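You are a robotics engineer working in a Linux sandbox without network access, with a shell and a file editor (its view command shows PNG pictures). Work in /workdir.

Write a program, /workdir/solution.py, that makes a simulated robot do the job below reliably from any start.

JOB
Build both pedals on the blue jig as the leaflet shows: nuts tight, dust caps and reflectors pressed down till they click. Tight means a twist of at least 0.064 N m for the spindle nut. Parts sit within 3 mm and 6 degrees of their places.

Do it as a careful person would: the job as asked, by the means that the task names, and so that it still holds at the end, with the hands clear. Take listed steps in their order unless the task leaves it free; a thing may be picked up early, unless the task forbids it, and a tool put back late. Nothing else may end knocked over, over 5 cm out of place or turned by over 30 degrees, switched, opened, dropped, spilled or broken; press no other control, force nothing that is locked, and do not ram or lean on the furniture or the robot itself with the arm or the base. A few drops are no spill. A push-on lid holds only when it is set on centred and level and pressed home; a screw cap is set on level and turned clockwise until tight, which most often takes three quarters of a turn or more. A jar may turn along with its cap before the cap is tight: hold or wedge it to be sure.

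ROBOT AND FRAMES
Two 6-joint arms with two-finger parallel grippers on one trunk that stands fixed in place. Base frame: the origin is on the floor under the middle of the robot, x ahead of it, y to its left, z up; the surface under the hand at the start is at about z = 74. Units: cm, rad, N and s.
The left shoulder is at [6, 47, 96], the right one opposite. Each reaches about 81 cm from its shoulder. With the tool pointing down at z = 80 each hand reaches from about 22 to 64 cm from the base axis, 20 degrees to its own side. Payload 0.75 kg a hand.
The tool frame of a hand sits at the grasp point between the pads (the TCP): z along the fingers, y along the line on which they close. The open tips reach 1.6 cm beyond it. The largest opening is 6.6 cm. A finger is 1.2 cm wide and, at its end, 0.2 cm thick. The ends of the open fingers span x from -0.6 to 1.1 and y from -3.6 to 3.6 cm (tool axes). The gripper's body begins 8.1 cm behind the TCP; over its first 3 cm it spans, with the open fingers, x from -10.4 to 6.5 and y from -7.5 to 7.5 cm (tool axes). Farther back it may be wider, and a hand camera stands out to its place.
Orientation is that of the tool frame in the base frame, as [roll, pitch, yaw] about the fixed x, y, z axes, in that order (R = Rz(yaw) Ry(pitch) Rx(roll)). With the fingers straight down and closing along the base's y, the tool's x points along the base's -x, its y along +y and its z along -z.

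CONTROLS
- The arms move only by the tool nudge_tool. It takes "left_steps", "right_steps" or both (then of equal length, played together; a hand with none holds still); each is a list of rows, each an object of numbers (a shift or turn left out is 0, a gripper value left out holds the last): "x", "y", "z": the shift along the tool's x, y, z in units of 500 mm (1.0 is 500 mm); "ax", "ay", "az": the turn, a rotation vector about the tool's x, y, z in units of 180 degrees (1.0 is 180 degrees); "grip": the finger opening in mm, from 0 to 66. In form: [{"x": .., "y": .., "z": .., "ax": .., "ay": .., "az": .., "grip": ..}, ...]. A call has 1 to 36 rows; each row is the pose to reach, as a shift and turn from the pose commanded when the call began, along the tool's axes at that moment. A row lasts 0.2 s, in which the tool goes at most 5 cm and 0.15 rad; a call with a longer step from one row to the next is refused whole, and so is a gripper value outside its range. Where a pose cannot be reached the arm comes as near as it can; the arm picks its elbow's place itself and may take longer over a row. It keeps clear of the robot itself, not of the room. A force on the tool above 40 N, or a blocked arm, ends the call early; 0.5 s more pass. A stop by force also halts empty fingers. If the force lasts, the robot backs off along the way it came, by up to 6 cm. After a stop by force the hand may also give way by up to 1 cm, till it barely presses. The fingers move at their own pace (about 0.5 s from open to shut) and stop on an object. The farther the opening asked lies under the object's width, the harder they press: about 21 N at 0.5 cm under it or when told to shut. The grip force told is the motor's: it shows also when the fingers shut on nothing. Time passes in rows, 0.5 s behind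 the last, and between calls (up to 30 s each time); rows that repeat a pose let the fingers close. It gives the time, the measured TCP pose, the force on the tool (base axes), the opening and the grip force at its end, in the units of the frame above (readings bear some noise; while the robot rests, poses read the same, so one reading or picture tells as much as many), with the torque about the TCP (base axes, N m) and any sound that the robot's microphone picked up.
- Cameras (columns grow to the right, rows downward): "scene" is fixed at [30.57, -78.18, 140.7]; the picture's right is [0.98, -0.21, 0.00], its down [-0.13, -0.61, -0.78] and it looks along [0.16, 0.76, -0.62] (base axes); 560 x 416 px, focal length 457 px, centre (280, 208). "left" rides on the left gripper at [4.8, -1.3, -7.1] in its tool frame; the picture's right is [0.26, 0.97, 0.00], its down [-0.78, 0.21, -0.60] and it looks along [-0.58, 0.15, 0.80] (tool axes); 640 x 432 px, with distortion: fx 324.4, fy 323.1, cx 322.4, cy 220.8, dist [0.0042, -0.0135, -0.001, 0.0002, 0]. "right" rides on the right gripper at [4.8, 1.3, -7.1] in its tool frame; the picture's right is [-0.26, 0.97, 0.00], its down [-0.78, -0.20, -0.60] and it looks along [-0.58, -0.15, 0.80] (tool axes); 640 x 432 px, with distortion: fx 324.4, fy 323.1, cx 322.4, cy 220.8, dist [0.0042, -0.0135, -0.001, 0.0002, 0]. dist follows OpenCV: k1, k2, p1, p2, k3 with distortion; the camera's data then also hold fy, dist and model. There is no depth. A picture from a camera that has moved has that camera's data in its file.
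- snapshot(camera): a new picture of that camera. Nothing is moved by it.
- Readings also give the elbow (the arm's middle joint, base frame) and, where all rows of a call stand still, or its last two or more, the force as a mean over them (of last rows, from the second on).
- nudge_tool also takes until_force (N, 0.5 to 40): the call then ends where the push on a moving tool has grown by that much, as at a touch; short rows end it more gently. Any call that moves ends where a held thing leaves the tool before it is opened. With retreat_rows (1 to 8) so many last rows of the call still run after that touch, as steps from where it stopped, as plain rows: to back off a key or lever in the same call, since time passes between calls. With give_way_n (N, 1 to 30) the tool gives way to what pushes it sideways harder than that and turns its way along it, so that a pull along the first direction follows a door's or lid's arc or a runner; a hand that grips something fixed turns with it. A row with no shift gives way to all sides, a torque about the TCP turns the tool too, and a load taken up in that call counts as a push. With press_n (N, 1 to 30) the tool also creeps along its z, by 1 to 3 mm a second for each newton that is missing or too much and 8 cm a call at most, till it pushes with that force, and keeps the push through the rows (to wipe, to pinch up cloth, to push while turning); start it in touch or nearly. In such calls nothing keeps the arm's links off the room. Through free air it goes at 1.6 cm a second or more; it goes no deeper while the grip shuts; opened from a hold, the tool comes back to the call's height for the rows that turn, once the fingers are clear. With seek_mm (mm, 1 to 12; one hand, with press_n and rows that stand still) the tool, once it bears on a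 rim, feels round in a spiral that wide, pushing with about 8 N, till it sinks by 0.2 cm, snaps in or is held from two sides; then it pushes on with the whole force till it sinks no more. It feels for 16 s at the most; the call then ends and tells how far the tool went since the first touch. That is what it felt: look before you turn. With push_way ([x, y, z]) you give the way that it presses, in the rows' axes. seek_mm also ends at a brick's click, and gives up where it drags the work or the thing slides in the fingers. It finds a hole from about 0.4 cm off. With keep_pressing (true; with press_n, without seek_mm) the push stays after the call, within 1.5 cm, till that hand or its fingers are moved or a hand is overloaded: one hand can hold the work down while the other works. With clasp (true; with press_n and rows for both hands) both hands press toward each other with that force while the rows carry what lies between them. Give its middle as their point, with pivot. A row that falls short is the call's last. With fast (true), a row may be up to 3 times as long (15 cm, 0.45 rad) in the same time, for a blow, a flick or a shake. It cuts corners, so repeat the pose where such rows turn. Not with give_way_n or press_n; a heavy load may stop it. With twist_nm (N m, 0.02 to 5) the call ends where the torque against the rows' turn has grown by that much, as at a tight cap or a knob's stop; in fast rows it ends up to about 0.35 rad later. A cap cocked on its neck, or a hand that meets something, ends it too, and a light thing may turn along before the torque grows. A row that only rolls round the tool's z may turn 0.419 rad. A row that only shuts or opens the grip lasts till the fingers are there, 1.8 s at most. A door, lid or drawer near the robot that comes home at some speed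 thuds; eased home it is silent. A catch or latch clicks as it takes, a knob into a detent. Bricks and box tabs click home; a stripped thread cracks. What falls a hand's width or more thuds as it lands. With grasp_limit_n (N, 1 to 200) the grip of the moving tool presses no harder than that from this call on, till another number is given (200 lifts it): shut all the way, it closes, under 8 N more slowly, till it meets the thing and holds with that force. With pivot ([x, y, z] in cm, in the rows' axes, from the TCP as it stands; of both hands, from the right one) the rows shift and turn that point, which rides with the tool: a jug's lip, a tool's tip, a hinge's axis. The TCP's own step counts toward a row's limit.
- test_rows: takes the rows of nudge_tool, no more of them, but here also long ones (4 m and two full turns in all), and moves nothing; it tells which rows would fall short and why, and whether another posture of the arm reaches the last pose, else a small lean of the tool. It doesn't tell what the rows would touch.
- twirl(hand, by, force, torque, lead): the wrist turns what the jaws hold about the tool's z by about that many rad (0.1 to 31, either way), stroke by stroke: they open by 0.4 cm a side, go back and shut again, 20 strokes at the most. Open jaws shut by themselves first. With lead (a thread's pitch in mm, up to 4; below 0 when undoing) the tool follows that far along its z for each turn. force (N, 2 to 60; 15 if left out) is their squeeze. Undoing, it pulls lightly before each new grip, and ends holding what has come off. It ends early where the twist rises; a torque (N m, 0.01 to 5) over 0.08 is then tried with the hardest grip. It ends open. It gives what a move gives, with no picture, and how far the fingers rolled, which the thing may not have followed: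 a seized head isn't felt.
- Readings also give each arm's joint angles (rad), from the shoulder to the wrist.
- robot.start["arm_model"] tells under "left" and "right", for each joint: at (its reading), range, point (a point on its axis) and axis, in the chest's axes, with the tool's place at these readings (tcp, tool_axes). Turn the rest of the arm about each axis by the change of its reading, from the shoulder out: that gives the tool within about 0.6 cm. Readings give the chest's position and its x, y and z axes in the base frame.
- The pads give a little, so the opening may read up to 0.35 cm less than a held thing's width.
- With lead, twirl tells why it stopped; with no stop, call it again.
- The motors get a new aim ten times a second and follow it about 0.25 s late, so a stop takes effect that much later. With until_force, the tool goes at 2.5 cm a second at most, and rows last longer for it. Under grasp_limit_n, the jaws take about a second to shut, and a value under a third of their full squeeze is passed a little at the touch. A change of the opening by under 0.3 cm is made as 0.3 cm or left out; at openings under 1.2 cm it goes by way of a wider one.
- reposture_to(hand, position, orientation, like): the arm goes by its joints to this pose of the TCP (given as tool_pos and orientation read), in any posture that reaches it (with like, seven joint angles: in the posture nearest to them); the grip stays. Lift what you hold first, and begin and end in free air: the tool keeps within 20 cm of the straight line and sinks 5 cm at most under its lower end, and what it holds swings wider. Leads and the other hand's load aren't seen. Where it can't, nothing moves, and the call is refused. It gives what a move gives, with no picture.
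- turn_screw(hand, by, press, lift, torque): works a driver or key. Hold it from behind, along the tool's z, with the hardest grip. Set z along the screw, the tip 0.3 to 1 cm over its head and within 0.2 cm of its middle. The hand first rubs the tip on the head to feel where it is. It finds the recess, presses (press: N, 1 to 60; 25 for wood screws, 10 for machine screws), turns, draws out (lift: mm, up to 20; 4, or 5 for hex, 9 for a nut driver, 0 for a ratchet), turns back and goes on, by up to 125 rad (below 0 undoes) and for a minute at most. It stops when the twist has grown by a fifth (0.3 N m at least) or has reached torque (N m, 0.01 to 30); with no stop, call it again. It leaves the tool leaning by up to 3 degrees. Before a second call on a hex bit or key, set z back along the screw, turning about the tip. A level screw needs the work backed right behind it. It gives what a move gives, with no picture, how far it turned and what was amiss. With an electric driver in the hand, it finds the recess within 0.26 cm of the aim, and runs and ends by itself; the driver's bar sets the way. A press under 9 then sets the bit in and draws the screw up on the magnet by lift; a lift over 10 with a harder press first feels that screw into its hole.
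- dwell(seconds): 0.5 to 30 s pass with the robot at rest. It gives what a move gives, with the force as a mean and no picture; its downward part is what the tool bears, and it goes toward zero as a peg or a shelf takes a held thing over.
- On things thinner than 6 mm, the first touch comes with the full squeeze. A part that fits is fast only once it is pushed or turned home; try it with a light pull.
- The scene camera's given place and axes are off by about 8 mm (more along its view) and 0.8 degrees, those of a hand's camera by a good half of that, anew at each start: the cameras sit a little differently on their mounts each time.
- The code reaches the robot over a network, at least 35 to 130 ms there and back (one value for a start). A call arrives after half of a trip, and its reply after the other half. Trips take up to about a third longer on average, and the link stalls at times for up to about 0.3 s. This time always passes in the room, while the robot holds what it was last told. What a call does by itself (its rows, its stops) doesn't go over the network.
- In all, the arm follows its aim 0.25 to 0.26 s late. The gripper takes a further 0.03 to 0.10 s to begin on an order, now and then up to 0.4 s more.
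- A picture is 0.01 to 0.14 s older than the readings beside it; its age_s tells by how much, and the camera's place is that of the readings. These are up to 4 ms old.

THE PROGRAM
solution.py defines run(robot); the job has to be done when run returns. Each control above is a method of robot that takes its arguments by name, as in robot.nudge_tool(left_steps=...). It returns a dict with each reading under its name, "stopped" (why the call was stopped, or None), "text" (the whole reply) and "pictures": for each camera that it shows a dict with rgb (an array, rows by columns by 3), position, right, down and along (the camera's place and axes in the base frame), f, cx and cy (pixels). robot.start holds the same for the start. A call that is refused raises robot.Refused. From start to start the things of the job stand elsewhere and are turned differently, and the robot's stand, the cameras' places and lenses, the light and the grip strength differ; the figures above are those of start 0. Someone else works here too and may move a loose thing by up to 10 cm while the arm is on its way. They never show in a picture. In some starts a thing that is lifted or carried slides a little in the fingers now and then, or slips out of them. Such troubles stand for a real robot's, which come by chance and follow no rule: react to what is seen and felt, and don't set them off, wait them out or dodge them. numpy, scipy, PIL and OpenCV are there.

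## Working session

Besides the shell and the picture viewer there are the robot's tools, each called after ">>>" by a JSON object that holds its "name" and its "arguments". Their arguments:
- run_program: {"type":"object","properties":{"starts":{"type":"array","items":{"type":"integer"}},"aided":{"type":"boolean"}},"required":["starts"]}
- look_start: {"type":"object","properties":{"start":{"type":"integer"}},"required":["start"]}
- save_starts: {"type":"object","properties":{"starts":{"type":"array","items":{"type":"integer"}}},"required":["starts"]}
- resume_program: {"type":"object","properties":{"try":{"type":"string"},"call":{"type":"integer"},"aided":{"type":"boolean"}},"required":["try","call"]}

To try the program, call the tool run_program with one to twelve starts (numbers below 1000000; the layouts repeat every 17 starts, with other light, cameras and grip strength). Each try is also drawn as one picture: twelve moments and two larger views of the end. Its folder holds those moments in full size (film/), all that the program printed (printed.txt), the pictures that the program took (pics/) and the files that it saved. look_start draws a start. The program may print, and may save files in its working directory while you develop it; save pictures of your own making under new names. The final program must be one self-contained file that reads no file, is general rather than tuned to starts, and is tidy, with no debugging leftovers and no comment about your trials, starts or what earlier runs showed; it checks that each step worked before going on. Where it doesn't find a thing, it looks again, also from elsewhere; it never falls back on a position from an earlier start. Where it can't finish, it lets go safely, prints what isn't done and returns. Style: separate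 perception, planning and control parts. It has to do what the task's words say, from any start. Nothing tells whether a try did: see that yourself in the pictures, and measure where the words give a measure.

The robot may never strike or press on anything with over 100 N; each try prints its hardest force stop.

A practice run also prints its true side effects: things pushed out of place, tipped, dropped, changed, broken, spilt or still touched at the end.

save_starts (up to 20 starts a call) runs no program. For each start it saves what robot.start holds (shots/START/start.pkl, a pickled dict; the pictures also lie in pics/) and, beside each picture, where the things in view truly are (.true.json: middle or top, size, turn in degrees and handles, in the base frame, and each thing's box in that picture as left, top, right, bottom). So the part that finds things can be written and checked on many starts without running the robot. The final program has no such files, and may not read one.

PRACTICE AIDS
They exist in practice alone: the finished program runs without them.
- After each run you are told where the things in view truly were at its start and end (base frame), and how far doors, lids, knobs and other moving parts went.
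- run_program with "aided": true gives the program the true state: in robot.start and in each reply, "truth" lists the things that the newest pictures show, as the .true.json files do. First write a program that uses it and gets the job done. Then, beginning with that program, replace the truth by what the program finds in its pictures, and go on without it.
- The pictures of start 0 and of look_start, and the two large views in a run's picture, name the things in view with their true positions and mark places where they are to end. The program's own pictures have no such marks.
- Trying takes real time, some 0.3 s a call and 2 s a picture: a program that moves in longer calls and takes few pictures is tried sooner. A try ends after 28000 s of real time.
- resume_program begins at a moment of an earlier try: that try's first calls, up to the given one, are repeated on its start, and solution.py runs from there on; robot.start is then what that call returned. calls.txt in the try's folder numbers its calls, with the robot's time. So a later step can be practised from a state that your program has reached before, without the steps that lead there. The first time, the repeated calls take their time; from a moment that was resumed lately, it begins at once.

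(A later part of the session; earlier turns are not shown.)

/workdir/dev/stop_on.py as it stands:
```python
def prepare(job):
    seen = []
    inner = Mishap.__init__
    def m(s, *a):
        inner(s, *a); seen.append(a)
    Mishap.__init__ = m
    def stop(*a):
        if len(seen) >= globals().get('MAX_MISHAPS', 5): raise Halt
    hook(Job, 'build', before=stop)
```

```bash
cd /workdir; ls; wc -l src/*.py; cat mk.sh; ./mk.sh dev/stop_on.py; python -m py_compile solution.py && echo ok; python -m pyflakes solution.py 2>&1 | head
```

```text
dev
mk.sh
pics
runs
shots
solution.py
src
start0
tmp
    88 src/p0_head.py
   118 src/p1_shape.py
   102 src/p2_things.py
   116 src/p3_filter.py
   275 src/p4_view.py
   140 src/p5_hand.py
   310 src/p6_scene.py
   431 src/p7_plan.py
   114 src/p8_arm.py
   354 src/p9_skills.py
   237 src/pa_job.py
  2285 total
#!/bin/bash
cd /workdir; cat src/p*.py dev/rec.py "$@" > solution.py; python -c "import ast;ast.parse(open('solution.py').read())"
ok
python3.13: No module named pyflakes
```

```bash
cd /workdir; cat src/p0_head.py src/p1_shape.py src/p2_things.py
```

```text
"""Builds two platform pedals on the blue jig, in the order of the leaflet.

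Perception fits solid models of the things to the edges in the pictures and keeps their poses,
with the errors of arms and cameras, in one Kalman filter. Planning picks grasps that the arms
reach without touching anything else. Control brings the soft arms to those poses.
Lengths are in cm, angles in rad, forces in N.
"""
import collections
import contextlib
import functools
import itertools
import math

import cv2
import numpy as np
from scipy.spatial import ConvexHull
from scipy.spatial.transform import Rotation

# ======================================================================================
# Geometry
# ======================================================================================

DEG = math.pi / 180
EX, EY, EZ = np.eye(3)


def turn(vector):
    """The rotation matrix of a rotation vector."""
    return cv2.Rodrigues(np.asarray(vector, float))[0]


def turn_vector(matrix):
    return Rotation.from_matrix(matrix).as_rotvec()


def rx(angle):
    return turn(EX * angle)


def ry(angle):
    return turn(EY * angle)


def rz(angle):
    return turn(EZ * angle)


def pose(position=(0, 0, 0), axes=None):
    result = np.eye(4)
    result[:3, 3] = position
    if axes is not None:
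        result[:3, :3] = axes
    return result


def inverse(frame):
    return pose(-frame[:3, :3].T @ frame[:3, 3], frame[:3, :3].T)


def apply(frame, points):
    return np.asarray(points, float) @ frame[:3, :3].T + frame[:3, 3]


def shifted(frame, shift):
    return pose(frame[:3, 3] + shift, frame[:3, :3])


def skew(v):
    return np.array([[0, -v[2], v[1]], [v[2], 0, -v[0]], [-v[1], v[0], 0]])


def unit(v):
    return v / np.maximum(np.linalg.norm(v, axis=-1, keepdims=True), 1e-12)


def wrap(angle, period=2 * math.pi):
    return (angle + period / 2) % period - period / 2


def angle_between(a, b):
    return math.acos(np.clip(unit(a) @ unit(b), -1, 1))


def twist_about(point, axes=np.eye(3)):
    """Maps a shift of a point and a turn about it, both along axes, to a twist about the origin."""
    return np.block([[axes, skew(point) @ axes], [np.zeros((3, 3)), axes]])


# ======================================================================================
# Perception: solid models
# ======================================================================================

COLOURS = dict(
    table=(135, 148, 158), wood=(205, 160, 105), jig=(35, 85, 150), socket=(10, 30, 70),
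    plate=(62, 56, 55), screw=(205, 198, 190), green=(40, 115, 55), bore=(18, 58, 28),
    orange=(215, 120, 25), black=(42, 40, 40), finger=(44, 40, 38), steel=(165, 158, 150),
    white=(212, 200, 182), blue=(55, 80, 150), red=(190, 55, 50), brass=(185, 140, 30),
    nut=(112, 107, 104), hollow=(4, 4, 4), shiny=(170, 165, 160))
COLOUR_ID = {name: k for k, name in enumerate(COLOURS)}
CREASED = [COLOUR_ID['green'], COLOUR_ID['jig'], COLOUR_ID['black']]
GLINTING = [COLOUR_ID['shiny'], COLOUR_ID['brass']]


def colour_features(rgb):
    """Log brightness and two log colour ratios: their steps hardly depend on the light."""
    mix = np.array([[0.2, 0.2, 0.2], [0.71, -0.71, 0], [0.41, 0.41, -0.82]], np.float32)
    return np.log(np.asarray(rgb, np.float32) + 35) @ mix.T


NOMINAL = colour_features(list(COLOURS.values()))


def box(x, y, z, colour):
    """A solid from its three ranges; a single number stands for a range about zero."""
    ranges = [r if np.ndim(r) else (-r, r) for r in (x, y, z)]
    return np.array(list(itertools.product(*ranges)), float), colour


def cylinder(radius, z, colour, at=(0, 0), sides=24):
    """An upright cylinder, or with two radii a cone."""
    angles = (np.arange(sides) + 0.5) * 2 * math.pi / sides
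    rims = [np.column_stack([at[0] + r * np.cos(angles), at[1] + r * np.sin(angles), np.full(sides, h)])
            for r, h in zip(np.broadcast_to(radius, 2), z)]
    return np.vstack(rims), colour


class Shape:
    """A rigid thing made of coloured convex solids. Only the first `outlined` of them give edges.
    With a bore, 'through' or 'blind', the last solid is a hole along z."""

    def __init__(self, solids, outlined=None, bore=None):
        self.bore = bore
        self.solids = [points for points, _ in solids]
        self.points = np.vstack([points for points, _ in solids])
        self.colours = np.array([COLOUR_ID[colour] for _, colour in solids])
        self.centres = np.array([(p.min(0) + p.max(0)) / 2 for p, _ in solids])
        self.radii = np.array([np.linalg.norm(p - c, axis=1).max() for (p, _), c in zip(solids, self.centres)])
        self.planes, ends, sides, owners, first = [], [], [], [], 0
        for k, (points, _) in enumerate(solids):
            hull = ConvexHull(points)
            self.planes.append(np.unique(hull.equations.round(6), axis=0))
            for f, corner in np.ndindex(hull.neighbors.shape):
                g = hull.neighbors[f, corner]
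                normals = hull.equations[[f, g], :3]
                if f < g and normals[0] @ normals[1] < 0.9999 and (outlined is None or k < outlined):
                    ends.append(first + np.delete(hull.simplices[f], corner))
                    sides.append(normals)
                    owners.append(k - bool(bore and k == len(solids) - 1))
            first += len(points)
        self.ends = np.array(ends, int).reshape(-1, 2)
        self.sides = np.array(sides).reshape(-1, 2, 3)
        self.owners = np.array(owners, int)
        self.sharp = np.sum(self.sides[:, 0] * self.sides[:, 1], axis=1) < 0.7
        self.middle = (self.points.min(0) + self.points.max(0)) / 2
        self.radius = np.linalg.norm(self.points - self.middle, axis=1).max()

    def visible_edges(self, eye):
        """The outlines and sharp edges that face the eye."""
        facing = np.einsum('ijk,ik->ij', self.sides, eye - self.points[self.ends[:, 0]]) > 0
        return np.flatnonzero((facing[:, 0] != facing[:, 1]) | (self.sharp & facing.all(1)))

    def cast(self, eye, rays):
        """Distance, solid and face where each unit ray from the eye first hits."""
        depth, solid, face = np.full(len(rays), np.inf), np.zeros(len(rays), int), np.zeros(len(rays), int)
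        offsets = self.centres - eye
        along = rays @ offsets.T
        near = (np.sum(offsets ** 2, axis=1) - along ** 2 < self.radii ** 2) & (along > -self.radii)
        for k in np.flatnonzero(near.any(0)):
            which, planes = np.flatnonzero(near[:, k]), self.planes[k]
            slope = rays[which] @ planes[:, :3].T
            slope[slope == 0] = 1e-12
            reach = -(planes[:, :3] @ eye + planes[:, 3]) / slope
            entries, exits = np.where(slope < 0, reach, -np.inf), np.where(slope > 0, reach, np.inf)
            entry = entries.max(1)
            hit = (entry < exits.min(1)) & (entry > 0) & (entry < depth[which])
            if self.bore and k == len(self.planes) - 1:
                passing = hit & (np.abs(planes[exits.argmin(1), 2]) > 0.9)
                depth[which[passing & (self.bore == 'through')]] = np.inf
                hit &= ~passing
            depth[which[hit]], solid[which[hit]], face[which[hit]] = entry[hit], k, entries.argmax(1)[hit]
        return depth, solid, face

    def distance(self, points, limit=3.0):
        """How far each point lies outside the shape: a lower bound, good up to limit."""
        result = np.full(len(points), limit)
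        near = np.linalg.norm(points[:, None] - self.centres, axis=2) < self.radii + limit
        for k in np.flatnonzero(near.any(0)):
            which, planes = near[:, k], self.planes[k]
            outside = (points[which] @ planes[:, :3].T + planes[:, 3]).max(1)
            result[which] = np.minimum(result[which], outside)
        return result

    def surface(self, spacing):
        """Points all over the solids, about a spacing apart, with all their corners."""
        steps = [np.linspace(0, 1, math.ceil(4 * radius / spacing) + 1) for radius in self.radii]
        points = np.vstack([np.array([(u, v, 1 - u - v) for u in step for v in step if u + v < 1.001]) @ solid[face]
                            for solid, step in zip(self.solids, steps) for face in ConvexHull(solid).simplices])
        return np.vstack([self.points, points[np.unique(np.round(points / spacing), axis=0, return_index=True)[1]]])


def ring_shape(height, bore, *bands, sides=24):
    """A flat ring whose faces show (radius, colour) bands from the outside in."""
    solids = [cylinder(r, (-0.003 * k, height + 0.003 * k), c, sides=sides) for k, (r, c) in enumerate(bands)]
    return Shape(solids + [cylinder(bore, (-0.012, height + 0.012), 'shiny')], bore='through')


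TABLE = 74.0
TRAY_HEIGHT = 1.4
JIG_TOP = 3.1
SOCKET_Y = 6.8
SOCKET_FLOOR = 1.2
PEG_HEIGHT = 0.9
SPINDLE_LENGTH = 12.6
BODY_HEIGHT = 8.8
FRAME_TOP = 8.31
CHANNEL_X = 4.3
REFLECTOR_LENGTH = 6.2
REFLECTOR_HOME = 2.4
CAP_HOME = 11.1
NUT_HOME = 11.67
NUT_PITCH = 0.125
CAP_HEIGHT = 2.0
FINGER_TIP = 1.6

# Where the left tray holds its parts, from the middle of its row of rings; the right one mirrors it.
TRAY_PLACES = {'spindle': (15.2, -8.7, 0), 'seal': (0, -8.7, PEG_HEIGHT), 'inner bearing': (0, -2.9, PEG_HEIGHT),
               'outer bearing': (0, 2.9, PEG_HEIGHT), 'washer': (0, 8.7, PEG_HEIGHT), 'nut': (7.2, -8.7, PEG_HEIGHT),
               'reflector 1': (7.2, 3.1, 0), 'reflector 2': (7.2, 8.9, 0)}


def tray_shape(side):
    solids = [box((-3.47, 19.42), (-12.34 * side, 12.56 * side), (-TRAY_HEIGHT, 0), 'wood'),
              cylinder(1.7, (0, 0.37), 'white', (15.26, 4.32 * side)),
              cylinder(0.5, (0, 2.4), 'white', (15.26, 4.32 * side), 8)]
    for name, (x, y, z) in TRAY_PLACES.items():
        y *= side
        if z:
            solids.append(cylinder(0.6, (0, z - 0.01), 'steel', (x, y), 8))
        else:
            half_x, half_y, top = (1.3, 1.4, 1.5) if name == 'spindle' else (1.1, 0.7, 1.4)
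            solids.append(box((x - half_x, x + half_x), (y - half_y, y + half_y), (0, top), 'wood'))
    return Shape(solids, outlined=2)


def jig_shape():
    solids = [box(3.59, 10.81, (0, 0.5), 'plate'), box(1.83, 9.2, (0.5, JIG_TOP), 'jig')]
    for end in (-1, 1):
        solids.append(box(0.77, (end * SOCKET_Y - 0.89, end * SOCKET_Y + 0.89), (1, JIG_TOP + 0.003), 'socket'))
        solids += [cylinder(0.44, (0.1, 0.56), 'screw', (x, end * 10.01), 12) for x in (-2.81, 2.81)]
    return Shape(solids)


def leaflet_shape():
    """The leaning card, from the middle of its foot."""
    corners = [(x + back, y, z) for x, z in ((0, 0), (15, 26)) for y in (-21.2, 21.2) for back in (0, 0.4)]
    return Shape([(np.array(corners, float), 'white')])


def body_shape():
    """The pedal body, with its barrel along z and its channels at the ends of x."""
    solids = [cylinder(1.28, (0, 1.55), 'green'), cylinder((1.28, 0.91), (1.55, 2.6), 'green'),
              cylinder(0.91, (2.6, 6.4), 'green'), cylinder((0.91, 1.03), (6.4, 7.25), 'green'),
              cylinder(1.03, (7.25, BODY_HEIGHT), 'green'), cylinder(0.87, (8.3, BODY_HEIGHT + 0.003), 'bore')]
    for end in (-1, 1):
        for x, y, z in (((1.03, 4), 0.99, (7.48, FRAME_TOP)), ((1.03, 4), 0.99, (0.69, 1.47)),
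                        ((0.9, 3.5), 0.28, (4.11, 4.87)), ((3.45, 4), 0.99, (1.47, 7.48)),
                        ((4, 4.75), 0.75, (1.45, 2)), ((4, 4.75), (0.75, 0.99), (1.45, FRAME_TOP)),
                        ((4, 4.75), (-0.75, -0.99), (1.45, FRAME_TOP)), ((4.6, 4.75), (0.56, 0.75), (2, FRAME_TOP)),
                        ((4.6, 4.75), (-0.56, -0.75), (2, FRAME_TOP))):
            solids.append(box(end * np.array(x), y, z, 'green'))
    return Shape(solids)


def finger_shape(side):
    """One finger in the tool's axes, with the gap shut; its wedge gives edges and its root only hides."""
    wedge = [(x, y, FINGER_TIP) for x in (-0.17, 0.82) for y in (0, 0.18)]
    wedge += [(-1.79, 0.44, -3), (-1.79, 2.18, -3), (1.32, 0.44, -3), (1.74, 2.18, -3)]
    root = [(-1.6, 0.42, -2.4), (1.6, 0.42, -2.4), (-1.6, 2.0, -2.4), (1.7, 2.1, -2.4), (2.6, 0.5, -3.2),
            (2.7, 2.9, -3.2), (0, 3.4, -4), (2.7, 0.8, -8), (2.7, 3.6, -8), (-3.4, 0.8, -8), (-3.4, 3.6, -8)]
    return Shape([(np.array(points) * [1, side, 1], 'finger') for points in (wedge, root)], outlined=1)


SHAPES = {
    'spindle': Shape([cylinder(0.69, (0, 1.2), 'shiny'), box(0.7, 0.8, (1.2, 2.05), 'nut'), cylinder(1.05, (2.05, 2.35), 'shiny'),
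                      cylinder(0.59, (2.35, 3.3), 'shiny'), cylinder((0.59, 0.36), (3.3, 10), 'shiny'),
                      cylinder(0.36, (10, 11.4), 'shiny'), cylinder(0.36, (11.4, SPINDLE_LENGTH), 'steel')]),
    'seal': ring_shape(0.3, 0.6, (1.08, 'black')),
    'inner bearing': ring_shape(0.5, 0.6, (1.07, 'steel'), (0.93, 'blue'), (0.73, 'steel')),
    'outer bearing': ring_shape(0.5, 0.39, (0.81, 'steel'), (0.67, 'red'), (0.52, 'steel')),
    'washer': ring_shape(0.2, 0.4, (0.8, 'brass')),
    'nut': ring_shape(0.6, 0.43, (0.74, 'nut'), sides=6),
    'cap': Shape([cylinder(1.29, (0, 1.62), 'black'), cylinder((1.29, 1.09), (1.62, CAP_HEIGHT), 'black'),
                  cylinder(1.03, (-0.003, 1.8), 'hollow')], outlined=2, bore='blind'),
    'reflector': Shape([box(0.21, 0.64, (0, 5.6), 'orange'), box(0.22, 0.66, (5.6, REFLECTOR_LENGTH), 'black')]),
    'body': body_shape()}

# The least turn about z, in degrees, after which a part looks the same; the others are round.
PERIODS = {'spindle': 180, 'nut': 60, 'reflector': 180, 'body': 180}

# How a part may rest on a level top: its axes, and the height of its origin.
RESTS = {kind: {'upright': (np.eye(3), 0.0)} for kind in SHAPES}
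RESTS['spindle'] = {'lying': (ry(93.7 * DEG), 1.18)}
RESTS['nut']['lying'] = ry(90 * DEG), 0.64
RESTS['cap'].update(lying=(ry(90 * DEG), 1.29), inverted=(ry(180 * DEG), CAP_HEIGHT))
RESTS['reflector'] = {'lying': (ry(90 * DEG), 0.22), 'on edge': (ry(90 * DEG) @ rz(90 * DEG), 0.66)}
RESTS['body']['lying'] = ry(91 * DEG) @ rz(90 * DEG), 1.28
```

```bash
cd /workdir; cat src/p3_filter.py src/p4_view.py
```

```text
# ======================================================================================
# Perception: the filter of poses
# ======================================================================================

class Belief:
    """The joint covariance of all uncertain poses and errors; each member owns some of its rows."""

    def __init__(self):
        self.cov = np.zeros((0, 0))
        self.members = []

    def add(self, member, sigmas):
        first = len(self.cov)
        self.cov = np.pad(self.cov, (0, len(sigmas)))
        rows = slice(first, len(self.cov))
        self.cov[rows, rows] = np.diag(np.square(sigmas))
        self.members.append(member)
        return rows

    def zero(self):
        return np.zeros(len(self.cov))

    def commit(self, delta, information):
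        for member in self.members:
            member.correct(delta[member.rows])
        cov = np.linalg.solve(np.eye(len(delta)) + self.cov @ information, self.cov)
        self.cov = (cov + cov.T) / 2

    def observe(self, rows, errors, sigmas):
        """Takes in measurements: rows times the change of the belief should be errors."""
        rows = np.atleast_2d(rows) / np.reshape(sigmas, (-1, 1))
        gain = np.linalg.solve(rows @ self.cov @ rows.T + np.eye(len(rows)), np.atleast_1d(errors) / sigmas)
        self.commit(self.cov @ rows.T @ gain, rows.T @ rows)


def spread(shift, angle):
    """Six standard deviations from a shift and a turn in degrees, each one number or three."""
    return np.concatenate([np.broadcast_to(shift, 3), np.broadcast_to(angle, 3) * DEG])


class Frame:
    """An uncertain pose in a parent frame, or in the base frame."""

    def __init__(self, belief, parent, local, sigmas):
        self.belief, self.parent, self.local = belief, parent, local
        self.rows = belief.add(self, sigmas)

    def corrected(self, delta):
        return pose(self.local[:3, 3] + delta[:3], turn(delta[3:]) @ self.local[:3, :3])

    def correct(self, delta):
        self.local = self.corrected(delta)

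    def placed(self, delta):
        """The pose in the base frame under a change of the belief, and its twist per row."""
        above, jacobian = self.parent.placed(delta) if self.parent else (np.eye(4), np.zeros((6, len(delta))))
        result = above @ self.corrected(delta[self.rows])
        jacobian[:, self.rows] += twist_about(result[:3, 3], above[:3, :3])
        return result, jacobian

    @property
    def pose(self):
        return self.parent.pose @ self.local if self.parent else self.local

    @property
    def position(self):
        return self.pose[:3, 3]

    @property
    def axis(self):
        return self.pose[:3, 2]

    def seen_from(self, other):
        """The pose in another frame, and its shift and turn there per row of the belief."""
        (own, jacobian), (above, carried) = self.placed(self.belief.zero()), other.placed(self.belief.zero())
        return inverse(above) @ own, np.linalg.solve(twist_about(own[:3, 3], above[:3, :3]), jacobian - carried)

    def doubt(self, other):
        """The standard deviations of the pose in another frame."""
        rows = self.seen_from(other)[1]
        return np.sqrt(np.maximum(np.sum(rows @ self.belief.cov * rows, axis=1), 0))

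    def loosen(self, sigmas, about=None):
        """Adds doubt along the parent's axes, or along and about the axes of a pose in the base frame."""
        change = np.eye(6)
        if about is not None:
            about = inverse(self.parent.pose) @ about if self.parent else about
            change = twist_about(about[:3, 3] - self.local[:3, 3], about[:3, :3])
        self.belief.cov[self.rows, self.rows] += change @ np.diag(np.square(sigmas)) @ change.T

    def reset(self, parent, local, sigmas):
        """Forgets what was known and starts from a new pose."""
        self.parent, self.local = parent, local
        self.belief.cov[self.rows] = 0
        self.belief.cov[:, self.rows] = 0
        self.loosen(sigmas)

    def attach(self, parent):
        """Keeps the pose and what is known of it, but moves with another parent from now on."""
        zero, cov = self.belief.zero(), self.belief.cov
        own, jacobian = self.placed(zero)
        above, carried = parent.placed(zero) if parent else (np.eye(4), 0)
        change = np.eye(len(zero))
        change[self.rows] = np.linalg.solve(twist_about(own[:3, 3], above[:3, :3]), jacobian - carried)
        self.belief.cov = change @ cov @ change.T
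        self.parent, self.local = parent, inverse(above) @ own


class Thing(Frame):
    """A frame with a shape that the cameras can see."""

    def __init__(self, belief, name, shape, parent, local, sigmas):
        super().__init__(belief, parent, local, sigmas)
        self.name, self.shape = name, shape


# ======================================================================================
# Perception: fitting the models to a picture
# ======================================================================================

class Outline:
    """Points along the edges that a thing should show, with the colour step expected across each."""

    def __init__(self, thing, points, normals, steps, creases):
        self.thing, self.points, self.normals, self.steps, self.creases = thing, points, normals, steps, creases
        self.targets = self.strengths = self.residuals = np.zeros(len(points))

    def support(self):
        """The share of the outline that the picture bears out."""
        weights = np.where(self.creases, 0.3, 1.0)
        found = np.minimum(2 * self.strengths, 1) * (np.abs(self.residuals) < 1.5)
        return float(weights @ found / (weights.sum() + 3))


class View:
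    """One picture, the frame of the camera that took it and the things that may show in it."""

    def __init__(self, picture, camera, things):
        self.rgb, self.camera, self.things, self.belief = picture['rgb'], camera, things, camera.belief
        self.focal = np.array([picture['f'], picture.get('fy', picture['f'])])
        self.centre = np.array([picture['cx'], picture['cy']])
        self.dist = np.array(picture.get('dist', np.zeros(5)), float)
        self.size = np.array(self.rgb.shape[1::-1])
        self.features = colour_features(self.rgb)
        self.slopes, self.fitted, self.count = {}, [], 0

    def _distort(self, flat):
        k1, k2, p1, p2, k3 = self.dist
        x, y = flat[..., 0], flat[..., 1]
        r2 = np.minimum(x * x + y * y, 2.5)
        tangent = np.stack([2 * p1 * x * y + p2 * (r2 + 2 * x * x), p1 * (r2 + 2 * y * y) + 2 * p2 * x * y], -1)
        return flat * (1 + r2 * (k1 + r2 * (k2 + r2 * k3)))[..., None] + tangent

    def project(self, local):
        """Pixels of points given in the camera's frame."""
        return self._distort(local[..., :2] / np.maximum(local[..., 2:], 0.5)) * self.focal + self.centre

    def rays(self, pixels):
        """Unit rays in the camera's frame through pixels."""
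        seen = flat = (pixels - self.centre) / self.focal
        for _ in range(2):
            flat = flat + seen - self._distort(flat)
        return unit(np.concatenate([flat, np.ones_like(flat[..., :1])], -1))

    def pixels(self, points):
        """Pixels of points given in the base frame."""
        return self.project(apply(inverse(self.camera.pose), points))

    def inside(self, pixels, margin=3):
        return np.all((pixels > margin) & (pixels < self.size - 1 - margin), axis=-1)

    def on_level(self, pixels, height):
        """Where the rays through pixels meet a level plane."""
        camera = self.camera.pose
        rays = self.rays(np.asarray(pixels, float)) @ camera[:3, :3].T
        return camera[:3, 3] + rays * ((height - camera[2, 3]) / np.minimum(rays[..., 2:], -1e-3))

    def cast(self, pixels, delta, without=None):
        """Depth, thing (-1 for none), solid, face and colour that the models show at pixels."""
        rays, camera = self.rays(pixels), self.camera.placed(delta)[0]
        depth, hits = np.full(len(rays), np.inf), np.full((4, len(rays)), -1)
        hits[3] = COLOUR_ID['table']
        for k, thing in enumerate(self.things):
            eye = inverse(thing.placed(delta)[0]) @ camera
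            reach, solid, face = thing.shape.cast(eye[:3, 3], rays @ eye[:3, :3].T)
            nearer = (reach < depth) & (thing is not without)
            depth[nearer] = reach[nearer]
            hits[:, nearer] = np.stack([np.full(len(rays), k), solid, face, thing.shape.colours[solid]])[:, nearer]
        return (depth, *hits)

    def silhouette(self, solids, place, mask=None):
        """A mask of the pixels that solids cover at a pose."""
        mask = np.zeros(self.rgb.shape[:2], np.uint8) if mask is None else mask
        local = inverse(self.camera.pose) @ place
        for points in solids:
            seen = apply(local, points)
            if seen[:, 2].max() > 1:
                corners = np.round(16 * self.project(seen).clip(-4000, 4000)).astype(np.int32)
                cv2.fillConvexPoly(mask, cv2.convexHull(corners), 1, shift=4)
        return mask

    def _edge_points(self, thing, camera, delta, spacing):
        """Evenly spaced points on a thing's edges within the picture, with their solids and normals."""
        shape, local = thing.shape, inverse(camera) @ thing.placed(delta)[0]
        edges = shape.visible_edges(inverse(local)[:3, 3])
        ends = shape.points[shape.ends[edges]]
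        lengths = np.linalg.norm(np.diff(self.project(apply(local, ends)), axis=1)[:, 0], axis=1).clip(1e-6, 900)
        total = np.concatenate([[0], np.cumsum(lengths)])
        marks = np.arange(spacing / 2, total[-1], spacing)
        edge = np.searchsorted(total, marks) - 1
        share = ((marks - total[edge]) / lengths[edge])[:, None]
        points = ends[edge, 0] * (1 - share) + ends[edge, 1] * share
        seen = apply(local, points)
        pixels = self.project(seen)
        tangents = unit(self.project(apply(local, points + 0.01 * unit(ends[edge, 1] - ends[edge, 0]))) - pixels)
        keep = self.inside(pixels) & (seen[:, 2] > 2)
        return [a[keep] for a in (points, pixels, tangents[:, ::-1] * [1, -1], np.linalg.norm(seen, axis=1),
                                  shape.owners[edges[edge]])]

    def outlines(self, things, delta, spacing=3.0):
        """The outlines of things as the camera should see them, without their hidden stretches."""
        camera = self.camera.placed(delta)[0]
        parts = [self._edge_points(thing, camera, delta, spacing) for thing in things]
        points, pixels, normals, depths, solids = map(np.concatenate, zip(*parts))
        owners = np.repeat([self.things.index(thing) for thing in things], [len(part[0]) for part in parts])
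        probes = pixels + np.array([-0.5, 0.5, -1.6, 1.6])[:, None, None] * normals
        reach, thing, solid, face, colour = (a.reshape(4, -1) for a in self.cast(probes.reshape(-1, 2), delta))
        own = ((thing == owners) & (solid == solids) & (np.abs(reach - depths) < 0.03 * depths))[:2]
        covered = (reach[:2] < depths - 0.03 * depths).any(0)
        crease = colour[2] == colour[3]
        broken = (np.abs(np.minimum(reach[0], 999) - np.minimum(reach[1], 999)) > 0.3) | (own.all(0) & (face[0] != face[1]))
        usable = own.any(0) & ~covered & (colour[:2] == colour[2:]).all(0)
        usable &= ~crease | (broken & np.isin(colour[2], CREASED))
        outward, steps = np.where(own[0], 1.0, -1.0)[:, None], NOMINAL[colour[3]] - NOMINAL[colour[2]]
        crease |= np.isin(colour[2:], GLINTING).any(0) | (np.linalg.norm(steps, axis=1) < 0.15)
        steps = np.where(crease[:, None], [0.2, 0, 0], steps * outward)
        chosen = [(one, usable & (owners == self.things.index(one))) for one in things]
        return [Outline(one, points[k], (normals * outward)[k], steps[k], crease[k]) for one, k in chosen if k.sum() >= 5]

    def _slopes(self, scale):
        """Colour steps to the right and downward, blurred to a scale."""
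        if scale not in self.slopes:
            blurred = cv2.GaussianBlur(self.features, (0, 0), scale) * (2.5 * math.hypot(scale, 1.2) / 8)
            self.slopes[scale] = [cv2.Sobel(blurred, -1, 1, 0), cv2.Sobel(blurred, -1, 0, 1)]
        return self.slopes[scale]

    def _response(self, outline, pixels, scale):
        """How well the colour steps at pixels (points by trials by 2) match those of the outline.
        Where the hue changes as it should, shade may make either side the brighter one."""
        where = np.ascontiguousarray(pixels, np.float32)
        right, down = (cv2.remap(s, where, None, cv2.INTER_LINEAR) for s in self._slopes(scale))
        normals, size = outline.normals[:, None, None].astype(np.float32), np.linalg.norm(outline.steps, axis=1)[:, None]
        across = right * normals[..., 0] + down * normals[..., 1]
        along = np.einsum('ijk,ik->ij', across, (outline.steps / size).astype(np.float32))
        hue = np.linalg.norm(outline.steps[:, 1:], axis=1, keepdims=True) + 1e-6
        tint = np.einsum('ijk,ik->ij', across[..., 1:], (outline.steps[:, 1:] / hue).astype(np.float32))
        shaded = np.hypot(tint, across[..., 0]) * np.clip(tint / (0.3 * hue), 0, 1) * (hue > 0.2)
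        along = np.where(outline.creases[:, None], np.linalg.norm(across, axis=2), np.maximum(along, shaded))
        purity = along ** 2 / (np.sum(right ** 2 + down ** 2, axis=2) + 4e-4)
        return along, np.minimum(along / (0.6 * size), 1) * purity

    def _motion(self, outline, delta):
        """The outline's pixels, their change with a twist of the thing, and that twist per row."""
        (camera, carried), (place, jacobian) = self.camera.placed(delta), outline.thing.placed(delta)
        points = apply(place, outline.points)
        x, y, z = (local := apply(inverse(camera), points)).T
        slope = np.array([[1 / z, 0 * z, -x / z ** 2], [0 * z, 1 / z, -y / z ** 2]]).transpose(2, 0, 1)
        slope = slope * self.focal[:, None] @ camera[:3, :3].T
        return self.project(local), np.concatenate([slope, np.cross(points[:, None], slope)], 2), jacobian - carried

    def _match(self, outline, delta, reach):
        """Looks along each normal for the nearest edge of the right colours."""
        pixels = self._motion(outline, delta)[0]
        offsets = np.arange(-reach - 1, reach + 1.1, 0.5)
        along, score = self._response(outline, pixels[:, None] + offsets[:, None] * outline.normals[:, None], 0.8)
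        peaks = (along[:, 2:-2] >= along[:, 1:-3]) & (along[:, 2:-2] > along[:, 3:-1])
        best = np.argmax(score[:, 2:-2] * peaks * np.exp(-(offsets[2:-2] / reach) ** 2), axis=1) + 2
        rows = np.arange(len(best))
        before, peak, after = (along[rows, best + k] for k in (-2, 0, 2))
        fine = np.clip((before - after) / np.minimum(2 * (before - 2 * peak + after), -1e-6), -0.5, 0.5)
        outline.targets = np.sum(pixels * outline.normals, axis=1) + offsets[best] + fine
        outline.strengths = score[rows, best] * peaks[rows, best - 2]

    def _step(self, outlines, delta, tolerance):
        """One robust Gauss-Newton step; each outline may be a little wider or larger than its model."""
        information, pull = np.zeros_like(self.belief.cov), np.zeros_like(delta)
        for outline in outlines:
            pixels, motion, twist = self._motion(outline, delta)
            outline.residuals = outline.targets - np.sum(pixels * outline.normals, axis=1)
            weights = outline.strengths * np.where(outline.creases, 0.4, 1) / (1 + (outline.residuals / tolerance) ** 2) ** 2
            weights = weights / (0.6 ** 2 * (1 + weights.sum() / 40))
            growth = np.sum((pixels - pixels.mean(0)) * outline.normals, axis=1) * 0.025 / outline.thing.shape.radius
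            rows = np.column_stack([np.einsum('ij,ijk->ik', outline.normals, motion), outline.residuals,
                                    np.full(len(weights), 0.4), growth])
            sums = rows.T @ (rows * weights[:, None])
            sums = sums[:7, :7] - sums[:7, 7:] @ np.linalg.solve(sums[7:, 7:] + np.eye(2), sums[7:, :7])
            information += twist.T @ sums[:6, :6] @ twist
            pull += twist.T @ sums[:6, 6]
        cov = self.belief.cov
        return np.linalg.solve(np.eye(len(delta)) + cov @ information, cov @ (pull + information @ delta)), information

    def _search(self, outlines, rng):
        """Tries many poses that the belief allows, from coarse to fine, and returns the best."""
        zero = self.belief.zero()
        values, vectors = np.linalg.eigh(self.belief.cov)
        root = vectors * np.sqrt(np.maximum(values, 0))
        every = max(1, sum(len(o.points) for o in outlines) // 200)
        few = [Outline(o.thing, *(a[::every] for a in (o.points, o.normals, o.steps, o.creases))) for o in outlines]
        starts, motions = zip(*[(p, m @ (t @ root)) for p, m, t in (self._motion(o, zero) for o in few)])
        stacked = np.concatenate(motions).reshape(-1, len(zero))
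        _, sizes, modes = np.linalg.svd(stacked / math.sqrt(len(stacked) / 2), full_matrices=False)
        modes, sizes = modes[:7], sizes[:7]
        best, width = np.zeros((1, len(sizes))), 1.4 * sizes[0]
        while width > 1.5:
            scale = float(2 ** np.clip(round(math.log2(width / 4)), 0, 3))
            trials = best[rng.integers(len(best), size=700)]
            trials[1:] += rng.normal(size=(699, len(sizes))) * np.minimum(width / np.maximum(sizes, 1e-6), 1.2)
            score = -0.003 * np.sum(trials ** 2, axis=1) * sum(len(o.points) for o in few)
            for outline, start, motion in zip(few, starts, motions):
                pixels = start[:, None] + (motion @ modes.T @ trials.T).transpose(0, 2, 1)
                score += np.where(outline.creases, 0.3, 1) @ self._response(outline, pixels, scale)[1]
            best, width = trials[np.argsort(-score)[:8]], width / 2.2
        return root @ modes.T @ best[0]

    def match(self, things, seed=0):
        """How well things can be made to fit, with that change of the belief and its information."""
        delta, information = self.belief.zero(), np.zeros_like(self.belief.cov)
        outlines = self.outlines(things, delta) if things else []
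        if outlines:
            delta = self._search(outlines, np.random.default_rng(seed))
            for passes in (((7, 4.0), (5, 2.5)), ((4, 1.8), (3, 1.3), (2, 1.0))):
                outlines = self.outlines(things, delta)
                for reach, tolerance in passes:
                    for outline in outlines:
                        self._match(outline, delta, reach)
                    for _ in range(2):
                        delta, information = self._step(outlines, delta, tolerance)
        counts = [len(outline.points) for outline in outlines]
        self.fitted, self.count = outlines, sum(counts)
        return np.dot(counts, [outline.support() for outline in outlines]) / max(self.count, 1), delta, information

    def fit(self, things, least=0.45):
        """Fits things together and, if the picture bears them out, takes the fit into the belief."""
        support, delta, information = self.match(things)
        if support >= least:
            self.belief.commit(delta, information)
        return support

    def track(self, thing, doubts, about=None, least=0.45):
        """Fits a thing that may have moved, allowing for the least of some doubts that gives a good fit."""
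        before, best = self.belief.cov, (-np.inf,)
        for k, doubt in enumerate(doubts):
            self.belief.cov = before.copy()
            thing.loosen(doubt, about)
            support, delta, information = self.match([thing])
            if support - 0.05 * k > best[0]:
                best = support - 0.05 * k, support, delta, information, self.belief.cov
            if support > 0.72:
                break
        _, support, delta, information, cov = best
        self.belief.cov = cov if support >= least else before
        if support >= least:
            self.belief.commit(delta, information)
        return support

    def _inner_pixels(self, thing, place):
        pixels = np.argwhere(cv2.erode(self.silhouette(thing.shape.solids, place), np.ones((3, 3), np.uint8)))
        return pixels[::len(pixels) // 600 + 1]

    def likeness(self, thing, delta):
        """How well the light and shade within a thing agree with its model, lit from above."""
        place = self.camera.pose @ inverse(self.camera.placed(delta)[0]) @ thing.placed(delta)[0]
        pixels = self._inner_pixels(thing, place)
        _, owner, solid, face, colour = self.cast(pixels[:, ::-1].astype(float), delta)
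        own = owner == self.things.index(thing)
        if own.sum() < 20:
            return 0.0
        upward = np.array([thing.shape.planes[s][f, :3] for s, f in zip(solid[own], face[own])]) @ place[2, :3]
        errors = self.features[(*pixels[own].T, 0)] - NOMINAL[colour[own], 0] - 0.17 * upward
        return math.exp(-np.mean(np.abs(errors - np.median(errors))) / 0.07)

    def presence(self, thing):
        """The share of a thing's pixels whose colour is more like its own than like that of what lies behind it.
        It is about a half where the colours don't tell."""
        pixels, weights = self._inner_pixels(thing, thing.pose), np.array([0.2, 1, 1])
        front, behind = (self.cast(pixels[:, ::-1].astype(float), self.belief.zero(), without)[4] for without in (None, thing))
        seen, telling = self.features[(*pixels.T,)], np.square(NOMINAL[front] - NOMINAL[behind]) @ weights > 0.2 ** 2
        nearer = np.square(seen - NOMINAL[front]) @ weights < np.square(seen - NOMINAL[behind]) @ weights
        return (np.sum(nearer & telling) + 8) / (np.sum(telling) + 16)
```

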